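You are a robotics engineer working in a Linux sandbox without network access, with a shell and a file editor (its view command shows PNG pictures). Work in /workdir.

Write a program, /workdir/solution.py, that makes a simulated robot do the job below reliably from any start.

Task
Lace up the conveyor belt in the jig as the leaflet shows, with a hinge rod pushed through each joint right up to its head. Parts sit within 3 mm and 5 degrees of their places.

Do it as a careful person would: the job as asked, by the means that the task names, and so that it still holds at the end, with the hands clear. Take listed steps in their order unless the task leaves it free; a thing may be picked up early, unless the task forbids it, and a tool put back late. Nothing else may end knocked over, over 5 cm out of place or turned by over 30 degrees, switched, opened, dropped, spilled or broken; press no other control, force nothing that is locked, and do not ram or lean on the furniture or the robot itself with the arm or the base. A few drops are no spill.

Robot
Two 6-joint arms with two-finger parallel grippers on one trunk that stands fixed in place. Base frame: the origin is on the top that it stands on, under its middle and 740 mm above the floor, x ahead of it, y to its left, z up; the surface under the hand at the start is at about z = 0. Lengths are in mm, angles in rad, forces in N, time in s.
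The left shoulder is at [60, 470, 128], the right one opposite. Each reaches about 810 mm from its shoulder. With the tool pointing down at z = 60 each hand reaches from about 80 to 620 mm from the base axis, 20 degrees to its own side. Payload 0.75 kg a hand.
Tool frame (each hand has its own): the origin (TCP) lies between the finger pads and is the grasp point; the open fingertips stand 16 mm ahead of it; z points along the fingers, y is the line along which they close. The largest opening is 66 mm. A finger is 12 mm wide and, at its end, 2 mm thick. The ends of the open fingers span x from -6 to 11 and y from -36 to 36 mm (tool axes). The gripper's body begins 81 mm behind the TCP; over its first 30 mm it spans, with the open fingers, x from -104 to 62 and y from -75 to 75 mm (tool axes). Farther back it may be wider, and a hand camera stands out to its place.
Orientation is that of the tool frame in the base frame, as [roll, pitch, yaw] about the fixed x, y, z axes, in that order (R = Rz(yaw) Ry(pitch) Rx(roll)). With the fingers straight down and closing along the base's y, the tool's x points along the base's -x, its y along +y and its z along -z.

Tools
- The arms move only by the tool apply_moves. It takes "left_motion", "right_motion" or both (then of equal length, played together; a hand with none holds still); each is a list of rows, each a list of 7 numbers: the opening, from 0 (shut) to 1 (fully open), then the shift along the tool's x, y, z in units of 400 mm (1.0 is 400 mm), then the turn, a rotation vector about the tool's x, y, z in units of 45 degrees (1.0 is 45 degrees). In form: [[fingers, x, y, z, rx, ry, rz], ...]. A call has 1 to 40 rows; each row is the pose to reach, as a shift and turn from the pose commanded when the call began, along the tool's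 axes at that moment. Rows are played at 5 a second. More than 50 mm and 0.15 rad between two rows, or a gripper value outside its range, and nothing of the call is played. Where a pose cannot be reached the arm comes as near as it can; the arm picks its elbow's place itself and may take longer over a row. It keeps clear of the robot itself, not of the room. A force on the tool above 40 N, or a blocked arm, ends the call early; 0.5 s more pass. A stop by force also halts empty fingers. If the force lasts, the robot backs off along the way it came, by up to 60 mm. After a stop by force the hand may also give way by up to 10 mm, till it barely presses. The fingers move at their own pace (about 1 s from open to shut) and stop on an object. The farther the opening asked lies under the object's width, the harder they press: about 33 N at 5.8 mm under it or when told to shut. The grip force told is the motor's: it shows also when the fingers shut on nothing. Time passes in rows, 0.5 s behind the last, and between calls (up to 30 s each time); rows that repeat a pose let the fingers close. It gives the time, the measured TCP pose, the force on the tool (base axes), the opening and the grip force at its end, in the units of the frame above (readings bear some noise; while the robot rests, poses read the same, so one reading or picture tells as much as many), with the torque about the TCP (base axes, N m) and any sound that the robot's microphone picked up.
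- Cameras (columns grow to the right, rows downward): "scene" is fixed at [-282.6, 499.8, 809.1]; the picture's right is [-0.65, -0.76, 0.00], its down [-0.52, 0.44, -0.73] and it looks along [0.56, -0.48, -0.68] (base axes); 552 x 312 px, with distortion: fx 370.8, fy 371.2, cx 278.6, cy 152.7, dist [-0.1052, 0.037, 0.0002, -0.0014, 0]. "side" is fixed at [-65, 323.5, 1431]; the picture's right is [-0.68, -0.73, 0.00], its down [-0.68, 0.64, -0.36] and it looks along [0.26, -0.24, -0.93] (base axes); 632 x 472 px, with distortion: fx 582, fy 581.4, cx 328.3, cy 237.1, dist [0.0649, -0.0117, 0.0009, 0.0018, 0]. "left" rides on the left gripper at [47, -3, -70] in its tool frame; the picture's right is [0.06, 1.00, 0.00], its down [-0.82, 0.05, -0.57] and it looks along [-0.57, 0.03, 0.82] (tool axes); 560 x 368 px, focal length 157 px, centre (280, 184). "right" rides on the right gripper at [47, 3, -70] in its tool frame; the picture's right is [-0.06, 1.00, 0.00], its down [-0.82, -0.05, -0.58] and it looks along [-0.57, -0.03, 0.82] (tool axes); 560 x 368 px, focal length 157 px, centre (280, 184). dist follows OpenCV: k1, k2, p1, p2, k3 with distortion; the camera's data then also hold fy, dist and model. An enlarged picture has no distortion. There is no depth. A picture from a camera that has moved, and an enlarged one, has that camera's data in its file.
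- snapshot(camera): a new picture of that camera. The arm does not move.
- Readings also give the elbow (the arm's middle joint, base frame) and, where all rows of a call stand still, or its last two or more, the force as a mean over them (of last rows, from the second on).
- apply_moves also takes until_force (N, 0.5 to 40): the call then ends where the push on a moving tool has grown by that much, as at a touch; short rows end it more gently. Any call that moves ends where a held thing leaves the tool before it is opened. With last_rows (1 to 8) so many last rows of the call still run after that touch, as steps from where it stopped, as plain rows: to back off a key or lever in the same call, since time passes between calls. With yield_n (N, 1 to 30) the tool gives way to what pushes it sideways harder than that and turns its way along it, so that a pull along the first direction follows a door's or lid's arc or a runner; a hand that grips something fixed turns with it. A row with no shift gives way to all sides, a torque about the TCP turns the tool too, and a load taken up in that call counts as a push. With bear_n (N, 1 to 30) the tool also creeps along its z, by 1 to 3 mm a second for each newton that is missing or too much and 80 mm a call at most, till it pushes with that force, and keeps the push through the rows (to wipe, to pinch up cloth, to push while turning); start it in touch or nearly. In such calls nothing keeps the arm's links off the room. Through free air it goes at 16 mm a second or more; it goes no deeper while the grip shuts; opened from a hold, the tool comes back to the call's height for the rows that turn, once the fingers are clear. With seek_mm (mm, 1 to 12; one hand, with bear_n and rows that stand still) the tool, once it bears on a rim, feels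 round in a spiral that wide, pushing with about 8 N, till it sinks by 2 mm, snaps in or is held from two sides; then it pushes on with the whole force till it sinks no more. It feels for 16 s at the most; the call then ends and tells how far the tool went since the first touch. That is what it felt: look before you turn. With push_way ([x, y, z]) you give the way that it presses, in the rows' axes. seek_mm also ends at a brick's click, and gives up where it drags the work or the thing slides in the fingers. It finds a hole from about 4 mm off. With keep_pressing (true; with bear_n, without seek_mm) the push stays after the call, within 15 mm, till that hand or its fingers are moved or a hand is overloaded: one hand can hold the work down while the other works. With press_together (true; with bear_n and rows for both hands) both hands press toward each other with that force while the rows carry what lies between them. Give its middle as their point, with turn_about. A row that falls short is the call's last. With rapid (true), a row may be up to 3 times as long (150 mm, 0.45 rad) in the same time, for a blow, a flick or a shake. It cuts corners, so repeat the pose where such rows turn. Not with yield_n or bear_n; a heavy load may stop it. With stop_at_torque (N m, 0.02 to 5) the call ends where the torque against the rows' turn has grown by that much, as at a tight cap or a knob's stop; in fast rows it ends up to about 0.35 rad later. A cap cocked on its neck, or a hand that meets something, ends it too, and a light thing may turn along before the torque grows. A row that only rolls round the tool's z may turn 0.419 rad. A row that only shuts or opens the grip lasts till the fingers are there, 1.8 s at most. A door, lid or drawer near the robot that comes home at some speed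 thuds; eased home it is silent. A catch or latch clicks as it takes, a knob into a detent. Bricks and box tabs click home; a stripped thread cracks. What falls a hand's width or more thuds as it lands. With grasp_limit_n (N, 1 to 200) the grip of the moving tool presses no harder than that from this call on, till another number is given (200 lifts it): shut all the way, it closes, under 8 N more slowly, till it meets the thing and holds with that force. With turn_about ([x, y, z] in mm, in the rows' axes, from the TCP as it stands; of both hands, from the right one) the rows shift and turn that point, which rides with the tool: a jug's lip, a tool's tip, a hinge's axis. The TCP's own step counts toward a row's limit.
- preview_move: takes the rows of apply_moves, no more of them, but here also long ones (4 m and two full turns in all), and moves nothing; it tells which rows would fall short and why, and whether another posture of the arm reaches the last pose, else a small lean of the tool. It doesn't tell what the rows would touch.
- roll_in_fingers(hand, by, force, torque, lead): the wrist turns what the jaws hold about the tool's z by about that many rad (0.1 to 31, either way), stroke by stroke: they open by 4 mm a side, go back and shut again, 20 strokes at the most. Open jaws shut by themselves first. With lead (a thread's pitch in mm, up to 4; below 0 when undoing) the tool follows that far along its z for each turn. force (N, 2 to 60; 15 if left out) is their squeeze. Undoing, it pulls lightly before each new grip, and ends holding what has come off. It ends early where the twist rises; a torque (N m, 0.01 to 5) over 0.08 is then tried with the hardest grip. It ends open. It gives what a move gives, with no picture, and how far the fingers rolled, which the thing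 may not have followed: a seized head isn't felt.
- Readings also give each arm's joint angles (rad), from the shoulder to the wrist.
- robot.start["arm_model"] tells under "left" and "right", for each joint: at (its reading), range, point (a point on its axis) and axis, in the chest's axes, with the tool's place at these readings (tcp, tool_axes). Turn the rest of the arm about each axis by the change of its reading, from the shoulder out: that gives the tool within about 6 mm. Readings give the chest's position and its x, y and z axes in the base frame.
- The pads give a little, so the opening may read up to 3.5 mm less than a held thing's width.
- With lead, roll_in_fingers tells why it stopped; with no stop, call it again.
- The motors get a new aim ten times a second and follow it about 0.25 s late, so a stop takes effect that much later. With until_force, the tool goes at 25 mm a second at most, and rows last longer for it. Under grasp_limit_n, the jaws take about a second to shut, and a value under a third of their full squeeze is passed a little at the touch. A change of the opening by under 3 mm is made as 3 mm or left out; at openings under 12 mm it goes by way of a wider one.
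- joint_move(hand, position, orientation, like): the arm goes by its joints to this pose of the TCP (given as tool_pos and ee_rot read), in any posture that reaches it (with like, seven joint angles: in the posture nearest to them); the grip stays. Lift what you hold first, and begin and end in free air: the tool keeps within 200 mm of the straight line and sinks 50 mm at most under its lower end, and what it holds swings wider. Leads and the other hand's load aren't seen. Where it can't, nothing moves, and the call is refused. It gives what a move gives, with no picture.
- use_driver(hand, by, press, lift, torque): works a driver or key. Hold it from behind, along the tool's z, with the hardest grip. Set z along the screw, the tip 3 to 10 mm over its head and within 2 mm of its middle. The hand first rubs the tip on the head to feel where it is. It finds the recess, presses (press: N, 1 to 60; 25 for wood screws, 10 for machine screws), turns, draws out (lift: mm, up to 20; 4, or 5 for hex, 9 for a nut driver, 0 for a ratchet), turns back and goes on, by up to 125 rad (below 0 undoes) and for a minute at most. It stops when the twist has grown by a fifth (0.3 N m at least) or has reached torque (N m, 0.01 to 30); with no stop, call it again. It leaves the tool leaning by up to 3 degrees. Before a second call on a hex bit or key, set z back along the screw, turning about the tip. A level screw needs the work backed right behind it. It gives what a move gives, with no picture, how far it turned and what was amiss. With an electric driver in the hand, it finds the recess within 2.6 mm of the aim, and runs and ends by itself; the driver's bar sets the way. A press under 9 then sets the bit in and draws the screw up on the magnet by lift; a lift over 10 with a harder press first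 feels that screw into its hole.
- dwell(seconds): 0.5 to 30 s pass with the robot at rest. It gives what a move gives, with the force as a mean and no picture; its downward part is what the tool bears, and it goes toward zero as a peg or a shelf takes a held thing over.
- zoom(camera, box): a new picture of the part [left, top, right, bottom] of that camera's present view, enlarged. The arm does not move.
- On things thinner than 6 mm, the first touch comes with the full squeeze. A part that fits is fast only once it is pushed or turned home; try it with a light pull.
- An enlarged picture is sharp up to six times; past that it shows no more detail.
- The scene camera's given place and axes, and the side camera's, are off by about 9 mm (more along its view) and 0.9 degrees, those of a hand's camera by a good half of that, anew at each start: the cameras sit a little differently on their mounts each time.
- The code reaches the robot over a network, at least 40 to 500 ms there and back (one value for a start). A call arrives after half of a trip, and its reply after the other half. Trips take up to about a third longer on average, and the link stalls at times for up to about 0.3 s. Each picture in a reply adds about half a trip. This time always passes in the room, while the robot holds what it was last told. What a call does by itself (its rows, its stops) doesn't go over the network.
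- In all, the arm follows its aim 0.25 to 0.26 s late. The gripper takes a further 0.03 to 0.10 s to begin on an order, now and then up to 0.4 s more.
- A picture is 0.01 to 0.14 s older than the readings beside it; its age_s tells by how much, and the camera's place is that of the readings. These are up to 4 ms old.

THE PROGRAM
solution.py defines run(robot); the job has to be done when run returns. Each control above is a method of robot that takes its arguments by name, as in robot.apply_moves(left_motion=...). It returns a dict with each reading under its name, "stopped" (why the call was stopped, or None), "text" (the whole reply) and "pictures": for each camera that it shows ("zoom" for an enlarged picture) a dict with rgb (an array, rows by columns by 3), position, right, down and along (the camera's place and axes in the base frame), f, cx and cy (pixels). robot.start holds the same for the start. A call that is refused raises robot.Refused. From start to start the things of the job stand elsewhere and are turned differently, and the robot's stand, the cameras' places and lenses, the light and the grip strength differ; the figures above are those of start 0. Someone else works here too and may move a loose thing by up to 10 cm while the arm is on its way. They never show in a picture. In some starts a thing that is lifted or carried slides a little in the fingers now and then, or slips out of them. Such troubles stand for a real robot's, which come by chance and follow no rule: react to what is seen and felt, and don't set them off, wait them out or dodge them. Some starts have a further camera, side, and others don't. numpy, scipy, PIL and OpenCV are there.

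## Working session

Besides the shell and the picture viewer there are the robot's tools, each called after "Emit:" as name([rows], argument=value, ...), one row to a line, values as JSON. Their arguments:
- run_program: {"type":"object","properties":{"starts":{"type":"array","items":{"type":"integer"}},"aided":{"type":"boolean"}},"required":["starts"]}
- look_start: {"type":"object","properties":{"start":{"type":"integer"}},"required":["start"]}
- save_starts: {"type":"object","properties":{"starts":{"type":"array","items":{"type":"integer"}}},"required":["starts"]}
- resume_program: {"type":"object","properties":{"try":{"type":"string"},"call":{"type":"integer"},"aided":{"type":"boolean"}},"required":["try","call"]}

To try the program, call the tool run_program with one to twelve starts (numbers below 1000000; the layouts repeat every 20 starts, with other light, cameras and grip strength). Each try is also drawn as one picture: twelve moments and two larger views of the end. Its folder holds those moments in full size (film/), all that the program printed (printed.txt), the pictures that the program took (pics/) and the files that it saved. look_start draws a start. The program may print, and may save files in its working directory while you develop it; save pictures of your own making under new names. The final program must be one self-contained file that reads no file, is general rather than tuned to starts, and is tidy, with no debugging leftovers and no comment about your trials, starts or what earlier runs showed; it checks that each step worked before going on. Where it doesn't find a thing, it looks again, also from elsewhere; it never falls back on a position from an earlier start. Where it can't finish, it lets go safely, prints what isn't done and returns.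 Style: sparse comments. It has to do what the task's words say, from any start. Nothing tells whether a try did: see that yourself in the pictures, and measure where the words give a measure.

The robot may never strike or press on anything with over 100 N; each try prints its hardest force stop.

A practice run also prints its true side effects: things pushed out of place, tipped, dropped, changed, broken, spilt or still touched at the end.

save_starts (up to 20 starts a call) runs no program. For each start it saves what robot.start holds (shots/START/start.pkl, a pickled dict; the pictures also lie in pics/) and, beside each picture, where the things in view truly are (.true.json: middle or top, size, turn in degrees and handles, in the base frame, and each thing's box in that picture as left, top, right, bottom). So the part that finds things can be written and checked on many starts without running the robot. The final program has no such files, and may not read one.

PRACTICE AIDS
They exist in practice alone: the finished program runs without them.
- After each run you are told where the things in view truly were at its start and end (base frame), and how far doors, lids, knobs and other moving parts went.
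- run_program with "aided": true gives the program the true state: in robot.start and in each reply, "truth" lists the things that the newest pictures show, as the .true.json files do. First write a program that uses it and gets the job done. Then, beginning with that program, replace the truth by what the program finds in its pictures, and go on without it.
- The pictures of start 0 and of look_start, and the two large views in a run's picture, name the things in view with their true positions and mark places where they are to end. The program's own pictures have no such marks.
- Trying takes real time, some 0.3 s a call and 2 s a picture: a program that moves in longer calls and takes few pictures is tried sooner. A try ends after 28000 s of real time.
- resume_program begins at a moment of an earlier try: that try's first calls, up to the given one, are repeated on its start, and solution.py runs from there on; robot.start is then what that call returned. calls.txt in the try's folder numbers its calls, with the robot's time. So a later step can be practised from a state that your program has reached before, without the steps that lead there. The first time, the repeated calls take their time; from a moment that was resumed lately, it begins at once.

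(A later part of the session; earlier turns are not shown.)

```bash
cd /workdir; sed -n 255,300p src/e_job.py; cat src/d_arm.py
```

```text
        for x, z in ((-28, 29), (-17, 38), (-24, 70)):
            self.travel(arm, at(x, -4, z))
            if self.look(arm) is last.seen:
                break
            say('hover, unseen', offset())  #D
            world.loosen(last, spread((2, 2, 0.1), (0, 0, 0.015)))
        else:
            raise Setback("the end of the belt cannot be made out")
        say('hover', offset())  #D
        arm.move(at(-29, -4, 24), at(-31, -3, 6), pace=8)
        self.look(arm)
        arm.move(at(-25, -0.5, 3), pace=3)
        self.look(arm)
        say('seen', offset())  #D
        for y in (2.0, 4.5, 0.0, 6.5, -2.5):
            arm.move(at(-20, y, 1), at(-10, y, 0), pace=2.5, learn=0)
            say('slide', f'{y:.1f}', offset())  #D
            y = min(y, offset()[1] + 0.7)
            arm.move(at(-4, y, 0), pace=2.5, learn=0)
            say('slide on', offset())  #D
            if offset()[0] > -13:
                break
            arm.move(at(-26, -0.5, 2), pace=4, learn=0)
        else:
            raise Setback("the knuckles did not mesh")
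        arm.move(at(3, y, 0), pace=2.5, learn=0)
        say('slide home', offset())  #D
        arm.release(32)
        module.slot, module.fallen, self.belt[k] = k, False, module
        world.things.append(module)
        self.expect_in_place(k)
        arm.move(shift(-1, 0, 20) @ arm.tool(), pace=8, learn=0.3)

    def expect_in_place(self, k):
        doubt = spread((3, 1.5, 0.2), (0.003, 0.003, 0.03))
        self.world.put(self.belt[k], self.slot(k), doubt, beside=self.member(k - 1))

    def gape(self, k):
        """How far joint k stands open at its wider end; infinite if it is out of mesh."""
        x, y, _, _, _, yaw = twist(inv(self.slot(k)) @ self.world.pose(self.belt[k]))
        say('joint', k, np.round([x, y, np.degrees(yaw)], 1))  #D
        return HALF_LENGTH * abs(yaw) - x if x > -13 and abs(y) < 4.5 and abs(yaw) < 0.13 else np.inf

    def behind_belt(self, arm, T, x, z=0.0):
        """Tool pose whose shut fingers touch the back of a last module at T, once it has moved on by x."""
        grip = min((knuckle_grip(y, lean) for y, lean in product(KNUCKLE_COSTS, (15, 8, 0))),


# ---------------------------------------------------------------- the arms

FRICTION_LAG = np.array([4, 9, 6, 2.5, 2, 5]) * 1e-3
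REACH = 600.0


class Setback(Exception):
    """A step did not work out; it may be tried again."""


def reported_pose(reply, side):
    T = shift(*reply[side + "_tool_pos"])
    T[:3, :3] = Rotation.from_euler("xyz", reply[side + "_ee_rot"]).as_matrix()
    return T


def reported_camera(picture):
    T = shift(*picture["position"])
    T[:3, :3] = Rotation.from_matrix(np.transpose([picture[k] for k in ("right", "down", "along")])).as_matrix()
    return T


class Arm:
    def __init__(self, robot, world, side):
        self.robot, self.world, self.side = robot, world, side
        self.offset, self.wander = world.block(JOINT_OFFSET ** 2), world.block(JOINT_DRIFT ** 2)
        self.note(robot.start)
        picture = robot.start["pictures"][side]
        self.nominal = inv(reported_pose(robot.start, side)) @ reported_camera(picture)
        self.focal, self.size = picture["f"], picture["rgb"].shape[:2]
        self.mount, self.q_seen = self.nominal, self.q
        self.command, self.synced = forward(self.q, side), False
        self.sag, self.opening = np.array([0, 0.012, 0, 0, 0, 0]), OPEN
        self.held = self.hold = self.origin = None
        self.gripped, self.failures = 0.0, 0

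    def note(self, reply):
        self.q, self.width = joints(reported_pose(reply, self.side), self.side), reply[self.side + "_grip_width"]

    def misreading(self):
        return self.world.x[self.offset] + self.world.x[self.wander]

    def doubt(self):
        """Lets the next pictures overrule what is believed of the joints' errors."""
        self.world.P[self.wander, self.wander] += JOINT_DRIFT ** 2

    def tool(self, q=None):
        """The tool's true pose, as far as the pictures have shown it."""
        return forward((self.q if q is None else q) + self.misreading(), self.side)

    def dropped(self):
        return bool(self.held) and self.width < 0.5 * self.gripped

    def body(self):
        hand = hand_points(round(self.gripped if self.held else self.opening))
        return np.vstack([hand, apply(self.hold, np.vstack(HULLS[self.held.kind]))]) if self.held else hand

    def slack(self, T):
        """How far a pose is from the arm's limits and from the robot's own body, roughly in mm."""
        q, wrist = joints(T, self.side) - self.misreading() - self.sag, wrist_of(T, self.side)
        forearm = np.outer(np.linspace(0.5, 1, 12), wrist[:2]) + [60, 470 * SIDES[self.side]]
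        return min(REACH - norm(wrist), norm(wrist[:2]) - 110, norm(forearm, axis=1).min() - 55,
                   200 * min(1.19 - q[1], 3.0 - q[2], 2.14 - q[4], q[4] - 0.3, 2.97 - abs(q[5])),
                   body_gap(apply(forward(q, self.side), hand_points(36))) - 2)

    def between(self, A, B, pace):
        """Poses from A to B, turning the way round that the last joint allows."""
        swing = [joints(T, self.side)[0] for T in (A, B)]
        spin = wrap(heading_of(B) - swing[1]) - wrap(heading_of(A) - swing[0]) + swing[1] - swing[0]
        tilt = twist(inv(turn(2, spin) @ A) @ B)[3:]
        count = int(max(norm(B[:3, 3] - A[:3, 3]) / pace, np.hypot(spin, norm(tilt)) / min(0.1, pace / 250 + 0.01))) + 1
        poses = []
        for t in np.arange(1, count + 1) / count:
            T = turn(2, t * spin) @ A @ pose(r=t * tilt)
            T[:3, 3] = (1 - t) * A[:3, 3] + t * B[:3, 3]
            wrist = wrist_of(T, self.side)
            T[:2, 3] -= wrist[:2] * max(0, 1 - np.sqrt(max(REACH ** 2 - wrist[2] ** 2, 1)) / norm(wrist[:2]))
            poses.append(T)
        return poses

    def path(self, poses, pace):
        path = [self.tool()]
        for T in poses:
            path += self.between(path[-1], T, pace)
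        return path

    def play(self, commands):
        for k in range(0, len(commands), 24):
            rows = [[self.opening / OPEN, *twist(inv(self.command) @ T) / np.repeat([400, np.pi / 4], 3)]
                    for T in commands[k:k + 24]]
            reply = self.robot.apply_moves(**{self.side + "_motion": np.array(rows).tolist()})
            self.command = commands[k:k + 24][-1]
            self.note(reply)
            if "left the tool" in reply["text"]:
                self.width = 0.0
            if reply["stopped"] or "short" in reply["text"]:
                self.command, self.synced = forward(self.q, self.side), False
            if self.dropped():
                raise Setback("the part slipped out of the hand")
            if reply["stopped"] or "short" in reply["text"]:
                raise Setback(f"the {self.side} arm was stopped")

    def move(self, *poses, pace=30, learn=0.7):
        """Moves through true poses. The commands lead by the joints' friction lag and allow for their sag."""
        Q = np.array([joints(T, self.side) for T in self.path(poses, pace)]) - self.misreading()
        lead, commands = np.zeros(6), []
        for before, q in zip(Q, Q[1:]):
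            lead = np.clip(lead + (q - before) / 0.0015, -1, 1)
            commands.append(forward(q + lead * FRICTION_LAG - self.sag, self.side))
        self.play(commands + commands[-1:])
        LOG.append(('move', self.side, pace, learn, Q, lead, self.sag.copy(), self.q, self.held is not None))  #D
        self.sag += learn * np.clip(self.q - Q[-1], -0.02, 0.02)

    def synchronise(self):
        """Rows count from the commanded pose, which only an absolute move makes known exactly."""
        if not self.synced:
            target = forward(self.q - self.sag, self.side)
            position, angles = target[:3, 3].tolist(), Rotation.from_matrix(target[:3, :3]).as_euler("xyz").tolist()
            try:
                self.note(self.robot.joint_move(hand=self.side, position=position, orientation=angles))
                self.command, self.synced = target, True
            except self.robot.Refused:
                pass

    def fingers(self, opening):
        self.opening = opening
        self.play([self.command] * 2)

    def picture(self, around=None, scale=1.0):
        """A picture; enlarged about a point in the tool's frame if one is given."""
        if around is None:
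            picture = self.robot.snapshot(camera=self.side)["pictures"][self.side]
        else:
            p, size = apply(inv(self.mount), around), np.array(self.size[::-1])
            corner = np.clip(p[:2] / p[2] * self.focal + size / 2 - size / scale / 2, 0, size - size / scale)
            frame = np.r_[corner, corner + size / scale].tolist()
            picture = self.robot.zoom(camera=self.side, box=frame)["pictures"]["zoom"]
        view = View(picture, picture["f"] / self.focal)
        view.arm, view.q = self, joints(reported_camera(picture) @ inv(self.nominal), self.side)
        view.hidden = cv2.dilate(view.paint(inv(self.mount), finger_parts(self.width)), np.ones((3, 3)))
        self.world.drift(self.wander, norm(view.q - self.q_seen))
        self.q_seen = view.q
        SHOTS.append((view, picture))  #D
        return view

    def calibrate(self):
        mount, share = camera_mount(self.picture([0, 0, 0], 2.3), self.side, self.width)
        if share > 0.7:
            self.mount = mount
        return share > 0.7

    def grasp(self, thing, T, low, high):
        """Shuts the fingers on a thing that lies at T; the width tells whether they have it."""
        self.fingers(0)
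        say('width', self.width)  #D
        if not low < self.width < high:
            self.fingers(high + 10)
            raise Setback("the fingers did not close on the part")
        self.held, self.hold, self.origin = thing, inv(self.tool()) @ T, T
        self.gripped, self.failures = self.width, 0
        if thing.kind == "rod":
            self.hold[1, 3] -= apply(self.hold, [ROD_GRIP_AT, 0, 0])[1]
        self.world.things.remove(thing)

    def release(self, opening):
        self.held = None
        self.fingers(opening)

    def check_hold(self, view):
        """Measures where the held thing sits in the hand; it may have slid or swung in the fingers."""
        thing, M0 = self.held, inv(self.mount) @ self.hold
        if thing.kind == "rod":
            S, reaches, hidden, needed = spread((3, 1, 1.5), (0.001, 0.04, 0.012)), (10, 8, 5, 3, 2), view.hidden, 0.3
        else:
            S, reaches, hidden, needed = spread(3, 0.05), (12, 8, 5, 3, 2), view.hidden.copy(), 0.5
            for other in self.world.things:
                if other.kind != "rod":
                    view.paint(self.world.relative(view, other), other.parts, hidden)

        def fitted(M):
            return Fit(view, lambda M: view.outline(M, thing.parts, hidden), thing.colour, M, S, reaches=reaches)

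        fit = fitted(M0)
        if fit.share < 0.8:
            pivot = shift(FINGER_X, 0, FINGER_Z - 4)
            swings = [*product((0, 1, 2), (-0.3, -0.15, 0.15, 0.3)), (1, -0.45), (1, 0.45)]
            swung = [fitted(inv(self.mount) @ pivot @ turn(*swing) @ inv(pivot) @ self.hold) for swing in swings]
            fit = max([fit] + [f for f in swung if f.share > fit.share + 0.15], key=lambda f: f.count * f.share)
        say('hold', f'{fit.share:.2f} n {fit.count:.0f}', twist(inv(M0) @ fit.M) * [1, 1, 1, 57, 57, 57], 'w', self.width); FITS.append((view, fit))  #D
        if fit.share < needed:
            raise Setback("the part is not in the hand as it was")
        self.hold = self.mount @ fit.M

    def mask_held(self, view):
        view.hidden |= cv2.dilate(view.paint(inv(self.mount) @ self.hold, self.held.parts), np.ones((3, 3)))
```

```bash
cd /workdir; cat src/a_geom.py src/b_view.py
```

```text
"""Laces a modular conveyor belt in its jig, guided by the two hand cameras.

Lengths are in mm. A module's frame has x across it, y along its hinges and z up from its underside.
The jig's frame is that of the clamped belt end. A rod's frame has x from its head's back to its tip.
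"""
from functools import lru_cache, partial
from itertools import product
from types import SimpleNamespace

import cv2
import numpy as np
from numpy.linalg import inv, norm, solve
from scipy import ndimage
from scipy.spatial.transform import Rotation

LEAFLET = [("module", 1), ("rod", 1), ("module", 2), ("rod", 2), ("module", 3), ("module", 4), ("module", 5),
           ("rod", 3), ("rod", 4), ("rod", 5)]
FLIGHT_SLOTS = (1, 4)

PITCH, HALF_LENGTH, THICK, KNUCKLE = 38.0, 75.5, 16.0, 18.0
PLATE_Z, RACK_Z = 28.0, 25.0
ROD_LENGTH, HEAD, ROD_GRIP_AT = 155.0, 5.0, 15.5
FINGER_X, FINGER_Z, OPEN = 2.9, 16.0, 66.0
SIDES = {"left": 1, "right": -1}


# ---------------------------------------------------------------- geometry

def pose(p=(0, 0, 0), r=(0, 0, 0)):
    T = np.eye(4)
    T[:3, :3] = cv2.Rodrigues(np.array(r, float))[0]
    T[:3, 3] = p
    return T


def step(x):
    return pose(x[:3], x[3:])


def twist(T):
    return np.r_[T[:3, 3], Rotation.from_matrix(T[:3, :3]).as_rotvec()]


def shift(x=0.0, y=0.0, z=0.0):
    T = np.eye(4)
    T[:3, 3] = x, y, z
    return T


def turn(axis, angle):
    i, j = (axis + 1) % 3, (axis + 2) % 3
    T = np.eye(4)
    T[i, i] = T[j, j] = np.cos(angle)
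    T[j, i] = np.sin(angle)
    T[i, j] = -T[j, i]
    return T


def flat(x, y, z, yaw):
    return shift(x, y, z) @ turn(2, yaw)


def yaw_of(T):
    return np.arctan2(T[1, 0], T[0, 0])


def heading_of(T):
    return np.arctan2(-T[0, 1], T[1, 1])


def wrap(angle):
    return (angle + np.pi) % (2 * np.pi) - np.pi


def apply(T, points):
    return np.asarray(points, float) @ T[:3, :3].T + T[:3, 3]


def spread(*groups):
    """Covariance from standard deviations: three of position, three of rotation."""
    return np.diag(np.concatenate([np.broadcast_to(g, 3) for g in groups]) ** 2.0)


def fingers_at(x, y, z, heading, lean=0.0):
    """Tool pose with the fingertips' middle at x, y, z. The camera trails the heading; lean tips the wrist back."""
    return flat(x, y, z, heading) @ turn(1, np.pi - lean) @ shift(-FINGER_X, 0, -FINGER_Z)


def forward(q, side):
    return (shift(60, 470 * SIDES[side], 128) @ turn(2, q[0]) @ turn(1, q[1]) @ shift(59.55, 0, 300)
            @ turn(1, q[2] - np.pi / 2) @ shift(300) @ turn(0, q[3]) @ turn(1, q[4]) @ turn(0, q[5])
            @ shift(199.7) @ turn(1, np.pi / 2))


def wrist_of(T, side):
    return T[:3, 3] - 199.7 * T[:3, 2] - [60, 470 * SIDES[side], 128]


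def joints(T, side):
    w, upper, bend = wrist_of(T, side), np.hypot(59.55, 300), np.arctan2(59.55, 300)
    elbow = np.arccos(np.clip((w @ w - upper ** 2 - 300 ** 2) / (600 * upper), -1, 1))
    swing = np.arctan2(w[1], w[0])
    shoulder = np.arctan2(norm(w[:2]), w[2]) - np.arctan2(300 * np.sin(elbow), upper + 300 * np.cos(elbow)) - bend
    W = (turn(2, swing) @ turn(1, shoulder + elbow + bend - np.pi / 2)).T @ T @ turn(1, -np.pi / 2)
    return np.array([swing, shoulder, elbow + bend, np.arctan2(W[1, 0], -W[2, 0]),
                     np.arccos(np.clip(W[0, 0], -1, 1)), np.arctan2(W[0, 1], W[0, 2])])


# ---------------------------------------------------------------- shapes, as lists of convex parts

def box(xs, ys, zs):
    return np.array([[x, y, z] for x in xs for y in ys for z in zs], float)


def lattice(*spans, gap=13.0):
    return box(*(np.linspace(a, b, int((b - a) / gap + 1.99)) for a, b in spans))


def module_parts():
    arc = np.linspace(-np.pi / 2, np.pi / 2, 9)
    profile = np.vstack([np.c_[PITCH / 2 + 8 * np.cos(arc), 8 + 8 * np.sin(arc)], [[9, THICK], [9, 0]]])
    knuckle = np.array([[x, y, z] for y in (-KNUCKLE / 2, KNUCKLE / 2) for x, z in profile])
    knuckles = [(knuckle + [0, 66.5 - PITCH * k, 0]) * [s, s, 1] for s in (-1, 1) for k in range(4)]
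    return [box((-10.5, 10.5), (-HALF_LENGTH, HALF_LENGTH), (0, THICK))] + knuckles


def barrel(*rings):
    around = np.linspace(0, 2 * np.pi, 16, endpoint=False)
    return np.array([[x, r * np.cos(a), r * np.sin(a)] for x, r in rings for a in around])


def finger_parts(width):
    blade = [[7.8, -.2, 16], [7.8, 2.1, 16], [-1.9, -.2, 16], [-1.9, 2.1, 16], [12.2, 11, -5], [14, 20, -22],
             [-24, 6, -45], [-24, 30, -45]]
    base = [[15, 14, -26], [15, 150, -26], [-24, 6, -45], [-30, 8, -85], [-30, 150, -85]]
    rail = box((11, 12), (-75, 75), (-85, -72))
    return [(np.array(part) + [0, width / 2, 0]) * [1, s, 1] for part in (blade, base) for s in (1, -1)] + [rail]


@lru_cache
def hand_points(opening, gap=10.0):
    z = np.arange(16, -75, -gap)

    def along(values):
        return np.interp(-z, (-16, 5, 22, 45, 74), values)

    fingers = [np.c_[along(x), s * (opening / 2 + along(y)), z] for s in (1, -1)
               for x in ((-2, -10, -16, -24, -28), (8, 12, 14, 18, 28)) for y in ((0, 0, 3, 6, 6), (2, 11, 20, 30, 42))]
    return np.vstack(fingers + [PALM])


def post_gap(points, middle, stack):
    """Least distance from points to a stack of upright cylinders, each given by its radius and top."""
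    radius, top = np.transpose(stack)
    out, above = norm(points[:, :2] - middle, axis=1)[:, None] - radius, points[:, 2:] - top
    return np.min(np.hypot(np.maximum(out, 0), np.maximum(above, 0)) + np.minimum(np.maximum(out, above), 0))


def box_gap(points, low, high):
    """Least distance from points to a box; below zero inside it."""
    gap = np.maximum(low - points, points - high)
    return np.min(norm(np.maximum(gap, 0), axis=1) + np.minimum(gap.max(1), 0))


def body_gap(points):
    """Least distance from points to the robot's mast and to the arms' feet."""
    return min(post_gap(points, (0, 0), ((58, 33), (30, 102), (12, 999))),
               *(post_gap(points, (60, 470 * s), ((107, 85), (72, 102), (30, 999))) for s in (1, -1)))


PALM = np.vstack([lattice((-25, 25), (-75, 75), (-81, -81)), lattice((-104, -40), (-23, 23), (-111, -81), gap=16),
                  lattice((38, 62), (-23, 23), (-81, -62), gap=20), box((-35, 35), (-35, 35), (-200, -130))])
FIN = np.vstack([box((-2.5, 2.5), (-57.5, 57.5), (15, 50)), box((-1, 1), (-57.5, 57.5), (52,))])
CLAMP = box((0, 52), (-72, 72), (15.5, 21))
FENCE = [box((x, x + 58), (76.5, 88.5), (-6, 15)) for x in range(-237, 50, 58)]
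PLATE = [box((x, x + 58), (-82, 80), (-6, 1.5)) for x in range(-237, 50, 58)]
VERGE = box((-27, 27), (-82, -HALF_LENGTH), (0,))  # the bright strip of plate beside a module, easily taken for a rod
SHAPES = {"flat": module_parts(), "flight": module_parts() + [FIN], "end": module_parts()[:5],
          "rod": [barrel((0, 4.3), (0.7, 5), (HEAD, 5)), barrel((HEAD, 3), (ROD_LENGTH - 7, 3), (ROD_LENGTH, 1))]}
SLAB = lattice((-27, 27), (-HALF_LENGTH, HALF_LENGTH), (0, THICK), gap=16)
HULLS = {"flat": [SLAB], "flight": [SLAB, lattice((-2.5, 2.5), (-57.5, 57.5), (52, 52))], "end": [SLAB],
         "rod": [lattice((0, ROD_LENGTH), (-4, 4), (-4, 4))]}
HALF_TURN = turn(2, np.pi)
END_FOR_END = shift(ROD_LENGTH) @ HALF_TURN
BORE = flat(-PITCH / 2, -HALF_LENGTH, THICK / 2, np.pi / 2)  # the mouth of a module's free hinge, with x along it


# ---------------------------------------------------------------- pictures

BLUE = 0.42


class View:
    """One hand picture. Poses named M are those of a thing in the camera's frame."""

    def __init__(self, picture, scale=1.0):
        rgb = picture["rgb"].astype(np.float32)
        self.size = rgb.shape[:2]
        self.f = np.array([picture["f"], picture.get("fy") or picture["f"]])
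        self.centre = np.array([picture["cx"], picture["cy"]]) - 0.5
        self.scale = scale
        self.light = rgb.mean(2)
        red, blue = rgb[..., 0] + 10, rgb[..., 2] + 10
        hue = np.log(blue / red)
        grey = hue[(abs(hue - 0.05) < 0.3) & (self.light > 70)]
        cast = np.float32(np.median(grey) if grey.size > 500 else 0.08)
        self.blue, self.tint = hue - cast, blue - red * np.exp(cast)
        self.white = self.light * np.exp(-1.5 * np.clip(self.blue, -0.15, 0.5))
        self.hidden = self.blank()

    def blank(self):
        return np.zeros(self.size, np.uint8)

    def pixels(self, points):
        return points[..., :2] / np.maximum(points[..., 2:], 2) * self.f + self.centre

    def paint(self, M, parts, mask=None):
        mask = self.blank() if mask is None else mask
        for part in parts:
            points = apply(M, part)
            if points[:, 2].max() > 5:
                corners = np.round(self.pixels(points) * 16).astype(np.int32)
                cv2.fillConvexPoly(mask, cv2.convexHull(corners), 1, shift=4)
        return mask

    def inside(self, uv, border=4):
        return np.all((uv > border) & (uv < np.array(self.size[::-1]) - 1 - border), axis=-1)

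    def ground(self, M, middle, half, cell, z):
        """Pixels of a square grid on a level plane; M is the base frame in the camera's."""
        y, x = np.mgrid[-half:half + 1, -half:half + 1] * cell
        points = apply(M, np.dstack([x + middle[0], y + middle[1], np.full(x.shape, z)]))
        return np.where(points[..., 2:] > 5, self.pixels(points), -10)

    def rod_along(self, M):
        """The head and the tip of a rod that lies along the x axis of M, or None. Both ends have to show."""
        x, y = np.mgrid[-130:131, -9:9.1:0.5]
        for _ in range(3):
            where = self.pixels(apply(M, np.dstack([x, y, 0 * x])))
            patch = np.log(ndimage.uniform_filter1d(sample(self.white, where), 3, axis=0) + 10)
            patch -= np.maximum(patch[:, :4].mean(1), patch[:, -4:].mean(1))[:, None]
            mass = np.maximum(patch - 0.03, 0)[70:-70] + 1e-6
            slope, offset = np.polyfit(x[70:-70, 0], (mass * y[0]).sum(1) / mass.sum(1), 1, w=mass.sum(1) ** 0.5)
            M = M @ flat(0, offset, 0, slope)
        total = np.cumsum(np.clip(patch[:, 15:22].mean(1) / 0.1, 0, 1) - 0.5)
        _, first, last = max((total[i + n] - total[i], i + 1, i + n + 1)
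                             for n in range(135, 181) for i in range(260 - n))
        shown = sample(1 - self.hidden.astype(np.float32), where, cv2.BORDER_CONSTANT)[:, 18] > 0.5
        if first < 8 or last > 252 or not (shown[first - 5:first + 12].all() and shown[last - 12:last + 5].all()):
            return None
        bulk = np.maximum(patch, 0).sum(1)
        heads = [bulk[i - 3:i + 4].max() / max(patch[j - 3:j + 4, 15:22].mean(), 0.05)
                 for i, j in ((first + 3, first + 11), (last - 3, last - 11))]
        if max(heads) < 1.2 * min(heads):
            return None
        ends = apply(M, [[first - 130.5, 0, 0], [last - 130.5, 0, 0]])
        return ends if heads[0] > heads[1] else ends[::-1]

    def outline(self, M, parts, blocked):
        """Points on the visible silhouette: in the thing's frame, with their outward normals in the picture."""
        points, normals, weights, gap = [np.zeros((0, 3))], [np.zeros((0, 2))], [np.zeros(0)], 3 * self.scale
        for part in parts:
            seen = apply(M, part)
            if seen[:, 2].min() < 5:
                continue
            uv = self.pixels(seen)
            a = cv2.convexHull(uv.astype(np.float32), returnPoints=False)[:, 0]
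            b = np.roll(a, -1)
            length = norm(uv[b] - uv[a], axis=1) + 1e-9
            count = np.minimum(length / gap + 1, 120).astype(int)
            k = np.repeat(np.arange(len(a)), count)
            t = ((np.arange(len(k)) - (np.cumsum(count) - count)[k] + 0.5) / count[k])[:, None]
            points.append(part[a[k]] * (1 - t) + part[b[k]] * t)
            normals.append((uv[b] - uv[a])[k, ::-1] * [1, -1] / length[k, None])
            weights.append(np.minimum(length / count / gap, 1)[k])
        points, normals, weights = (np.concatenate(v) for v in (points, normals, weights))
        uv, along = self.pixels(apply(M, points)), normals[:, ::-1] * [1, -1]
        keep = self.inside(uv) & (weights > 0.1)
        own = self.paint(M, parts) | blocked
        for mask, offset in ((blocked, -2 * normals), (own, 2 * normals), (own, 2.5 * normals + 1.5 * along),
                             (own, 2.5 * normals - 1.5 * along)):
            u, v = np.round(np.where(keep[:, None], uv + offset, 0)).astype(int).T
            keep &= mask[v, u] == 0
        return points[keep], normals[keep], weights[keep]

    def mouth(self, M):
        """Where a dark hole lies in the blue face through the origin of M, as y and z; or None."""
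        y, z = np.mgrid[-72:73, -72:73] / 4
        where = self.pixels(apply(M, np.dstack([0 * y, y, z])))
        shown = sample(1 - self.hidden.astype(np.float32), where, cv2.BORDER_CONSTANT)
        radius, shade = np.hypot(y, z)[42:-42, 42:-42], np.log(sample(self.light, where) + 10)

        def mean(image, low, high):
            kernel = ((radius >= low) & (radius < high)).astype(np.float32)
            total, count = (cv2.matchTemplate(v, kernel, cv2.TM_CCORR) for v in (image * shown, shown))
            return np.where(count > 0.5 * kernel.sum(), total / (count + 1e-6), np.nan)

        in_blue = mean(sample(self.blue, where), 3.8, 7) > BLUE
        depth = np.nan_to_num(mean(shade, 3.8, 6.5) - mean(shade, 0, 3.5)) * in_blue
        i, j = np.unravel_index(depth.argmax(), depth.shape)
        say('mouth', f'{depth.max():.2f}', y[i + 30, 0], z[0, j + 30])  #D
        return (y[i + 30, 0], z[0, j + 30]) if depth.max() > 0.5 else None

    def threaded(self, M):
        """Whether a rod enters the bore at M: the mouth is filled, and nothing white lies on the belt beyond it."""
        x, y = np.mgrid[4:20, -12:13]
        where = self.pixels(apply(M, np.dstack([x, y, 0 * x + THICK / 2])))
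        white = sample(((self.blue < 0.1) & (self.light > 35) & (self.hidden == 0)).astype(np.float32), where)
        mouth = self.mouth(M)
        say('stripe', f'{white.mean():.3f}')  #D
        return white.mean() < 0.08 and (mouth is None or norm(mouth) > 4)

    def head(self, M):
        """How far a rod's ivory head stands off the blue face at the bore M, and how far aside; or None."""
        x, y = np.mgrid[-24:8:0.25, -14:14.1:0.25]
        blue = sample(self.blue, self.pixels(apply(M, np.dstack([x, y, 0 * x]))))
        ivory, _, (j, i), _ = cv2.minMaxLoc(cv2.blur(blue, (32, 14))[48:, 32:-32])
        ground, profile = min(np.median(blue[:40]), 0.03), np.median(blue[:, j + 24:j + 41], axis=1)
        back = np.argmax(np.cumsum(profile[:i + 48] - 0.6 * ivory - 0.4 * ground))
        front = i + 48 + np.argmax(profile[i + 48:] > 0.1)
        eye, aside = inv(M)[:3, 3], y[0, j + 32]
        gap = (front - back) / 4 - HEAD + 9.3 * eye[0] / eye[2]
        say('head', f'{gap:.1f} y {y[0, j + 32]} {ivory - ground:.3f}')  #D
        MARKS.append(self.pixels(apply(M, box((x[back, 0], x[front, 0]), y[0, j + 32] + np.array([-5, 5]), (0,))[[0, 1, 3, 2]])))  #D
        return (gap, aside) if ivory < ground - 0.03 and gap > -2.2 and abs(aside) < 5.7 else None

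    def edges(self, uv, normals, reach, colour):
        """How far along each normal the thing's edge lies; NaN where none is found."""
        t = np.arange(-reach - 3, reach + 3.01, 0.5)
        where = uv[:, None] + normals[:, None] * t[:, None]
        if colour == "blue":
            signal, blue = sample(self.tint, where), sample(self.blue, where)
            valid = (blue[:, :-12] > BLUE) & (blue[:, 12:] < BLUE) | (blue[:, 3:-9] > BLUE) & (blue[:, 9:-3] < BLUE)
        elif colour == "white":
            signal = sample(self.white, where)
            valid = (signal[:, 3:-9] > 70) & (signal[:, 3:-9] > 1.06 * signal[:, 9:-3])
        else:
            signal = -sample(self.light, where)
            valid = (signal[:, :-12] > -90) & (signal[:, 12:] < 1.5 * signal[:, :-12])
        slope = -ndimage.gaussian_filter1d(signal, 1.4, axis=1, order=1)
        left, mid, right = slope[:, 5:-7], slope[:, 6:-6], slope[:, 7:-5]
        valid &= (mid >= left) & (mid >= right) & (mid > 1)
        best = np.argmax(valid * np.sqrt(abs(mid)) / (1 + (t[6:-6] / reach) ** 2), axis=1)
        left, mid, right, valid = (v[np.arange(len(uv)), best] for v in (left, mid, right, valid))
        fine = 0.25 * (right - left) / np.maximum(2 * mid - left - right, 1e-6)
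        return np.where(valid, t[6 + best] + fine, np.nan)


def sample(image, where, border=cv2.BORDER_REPLICATE):
    where = where.astype(np.float32)
    return cv2.remap(image, where[..., 0], where[..., 1], cv2.INTER_LINEAR, borderMode=border)


class Fit:
    """Moves a pose M so that its outline meets the picture's edges, held back by a prior M0 with covariance S."""

    def __init__(self, view, outline, colour, M0, S, start=None, reaches=(6, 4, 3, 2)):
        self.M, self.share, self.count = M0 if start is None else start, 0.0, 0.0
        prior = np.zeros((7, 7))
        prior[:6, :6], prior[6, 6] = inv(S), (0.8 if colour == "white" else 0.25) ** -2
        swell = 0.0
        for reach in reaches:
            points, normals, weights = outline(self.M)
            if weights.sum() < 8:
                self.share = 0.0
                return
            uv = view.pixels(apply(self.M, points))
            offsets = view.edges(uv, normals, np.ceil(reach * np.sqrt(view.scale)), colour)
            found = np.isfinite(offsets)
            targets = uv + normals * np.nan_to_num(offsets)[:, None]
            for tolerance in (reach / 3, reach / 4, reach / 5):
                seen = apply(self.M, points)
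                error = ((targets - view.pixels(seen)) * normals).sum(1) - swell
                pull = normals * view.f / seen[:, 2:]
                pull = np.c_[pull, -(pull * seen[:, :2]).sum(1) / seen[:, 2]] @ self.M[:3, :3]
                J = np.c_[pull, np.cross(points, pull), np.ones(len(pull))]
                w = found * weights / (1 + (error / tolerance) ** 2 / view.scale) / (0.25 * view.scale)
                A, g = J.T @ (J * w[:, None]), J.T @ (w * error)
                d = solve(A + prior, g + prior @ np.r_[twist(inv(self.M) @ M0), -swell])
                self.M, swell = self.M @ step(d[:6]), swell + d[6]
                g, error = g - A @ d, error - J @ d
        good = found & (abs(error) < 0.8 * np.sqrt(view.scale))
        shadow = (sample(view.light, uv[None] - 2 * normals)[0] < 35) & ~good & (colour == "blue")
        self.count = weights[good].sum()
        self.share = self.count / (weights.sum() - 0.7 * weights[shadow].sum())
        coupling = A[:6, 6] / (A[6, 6] + prior[6, 6])
        self.A = A[:6, :6] - np.outer(coupling, A[6, :6])
        self.g = g[:6] - coupling * (g[6] - prior[6, 6] * swell)
        change = twist(inv(M0) @ self.M)
        self.surprise = np.sqrt(change @ solve(S, change))
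        self.points, self.good, self.swell = points, good, swell  #D


def finger_edges(view, M, width):
    """The fingers' silhouette edges in the tool's frame, like View.outline."""
    points, normals = [], []
    for s in (1, -1):
        for a, b, count, sign in (([8.2, 3, 14], [11.9, 10.5, -4], 14, -1), ([5.4, -.14, 16], [0, -.14, 16], 6, 1),
                                  ([-2.8, .1, 13.6], [-22.9, 5.75, -42], 24, 1)):
            line = (np.linspace(a, b, count) + [0, width / 2, 0]) * [1, s, 1]
            along = np.gradient(view.pixels(apply(M, line)), axis=0) * s * sign
            points.append(line)
            normals.append(along[:, ::-1] * [-1, 1] / norm(along, axis=1)[:, None])
    points, normals = np.vstack(points), np.vstack(normals)
    keep = view.inside(view.pixels(apply(M, points)))
    return points[keep], normals[keep], np.ones(keep.sum())


def camera_mount(view, side, width):
    """The camera's pose in the tool's frame, from where it sees the open fingers."""
    nominal = np.eye(4)
    nominal[:3, :3] = Rotation.from_euler("xyz", [-35.12, 0, 90 - 3.44 * SIDES[side]], degrees=True).as_matrix()
    nominal[:3, 3] = 47.15, -2.8 * SIDES[side], -70.05
    M0 = inv(nominal)
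    points, normals, _ = finger_edges(view, M0, width)
    grid = np.mgrid[-13:13.1:1.3, -13:13.1:1.3, -20:20.1:2.5].reshape(3, -1).T
    uv = view.pixels(apply(M0, points) + grid[:, None])
    shade, across = np.log(view.light + 20), normals * 2 * view.scale
    contrast = np.minimum(sample(shade, uv + across) - sample(shade, uv - across), 0.5).sum(1)
    start = shift(*grid[contrast.argmax()]) @ M0
    fit = Fit(view, lambda M: finger_edges(view, M, width), "dark", start, spread(5, 0.008), reaches=(5, 4, 3, 2))
    return inv(fit.M), fit.share
```

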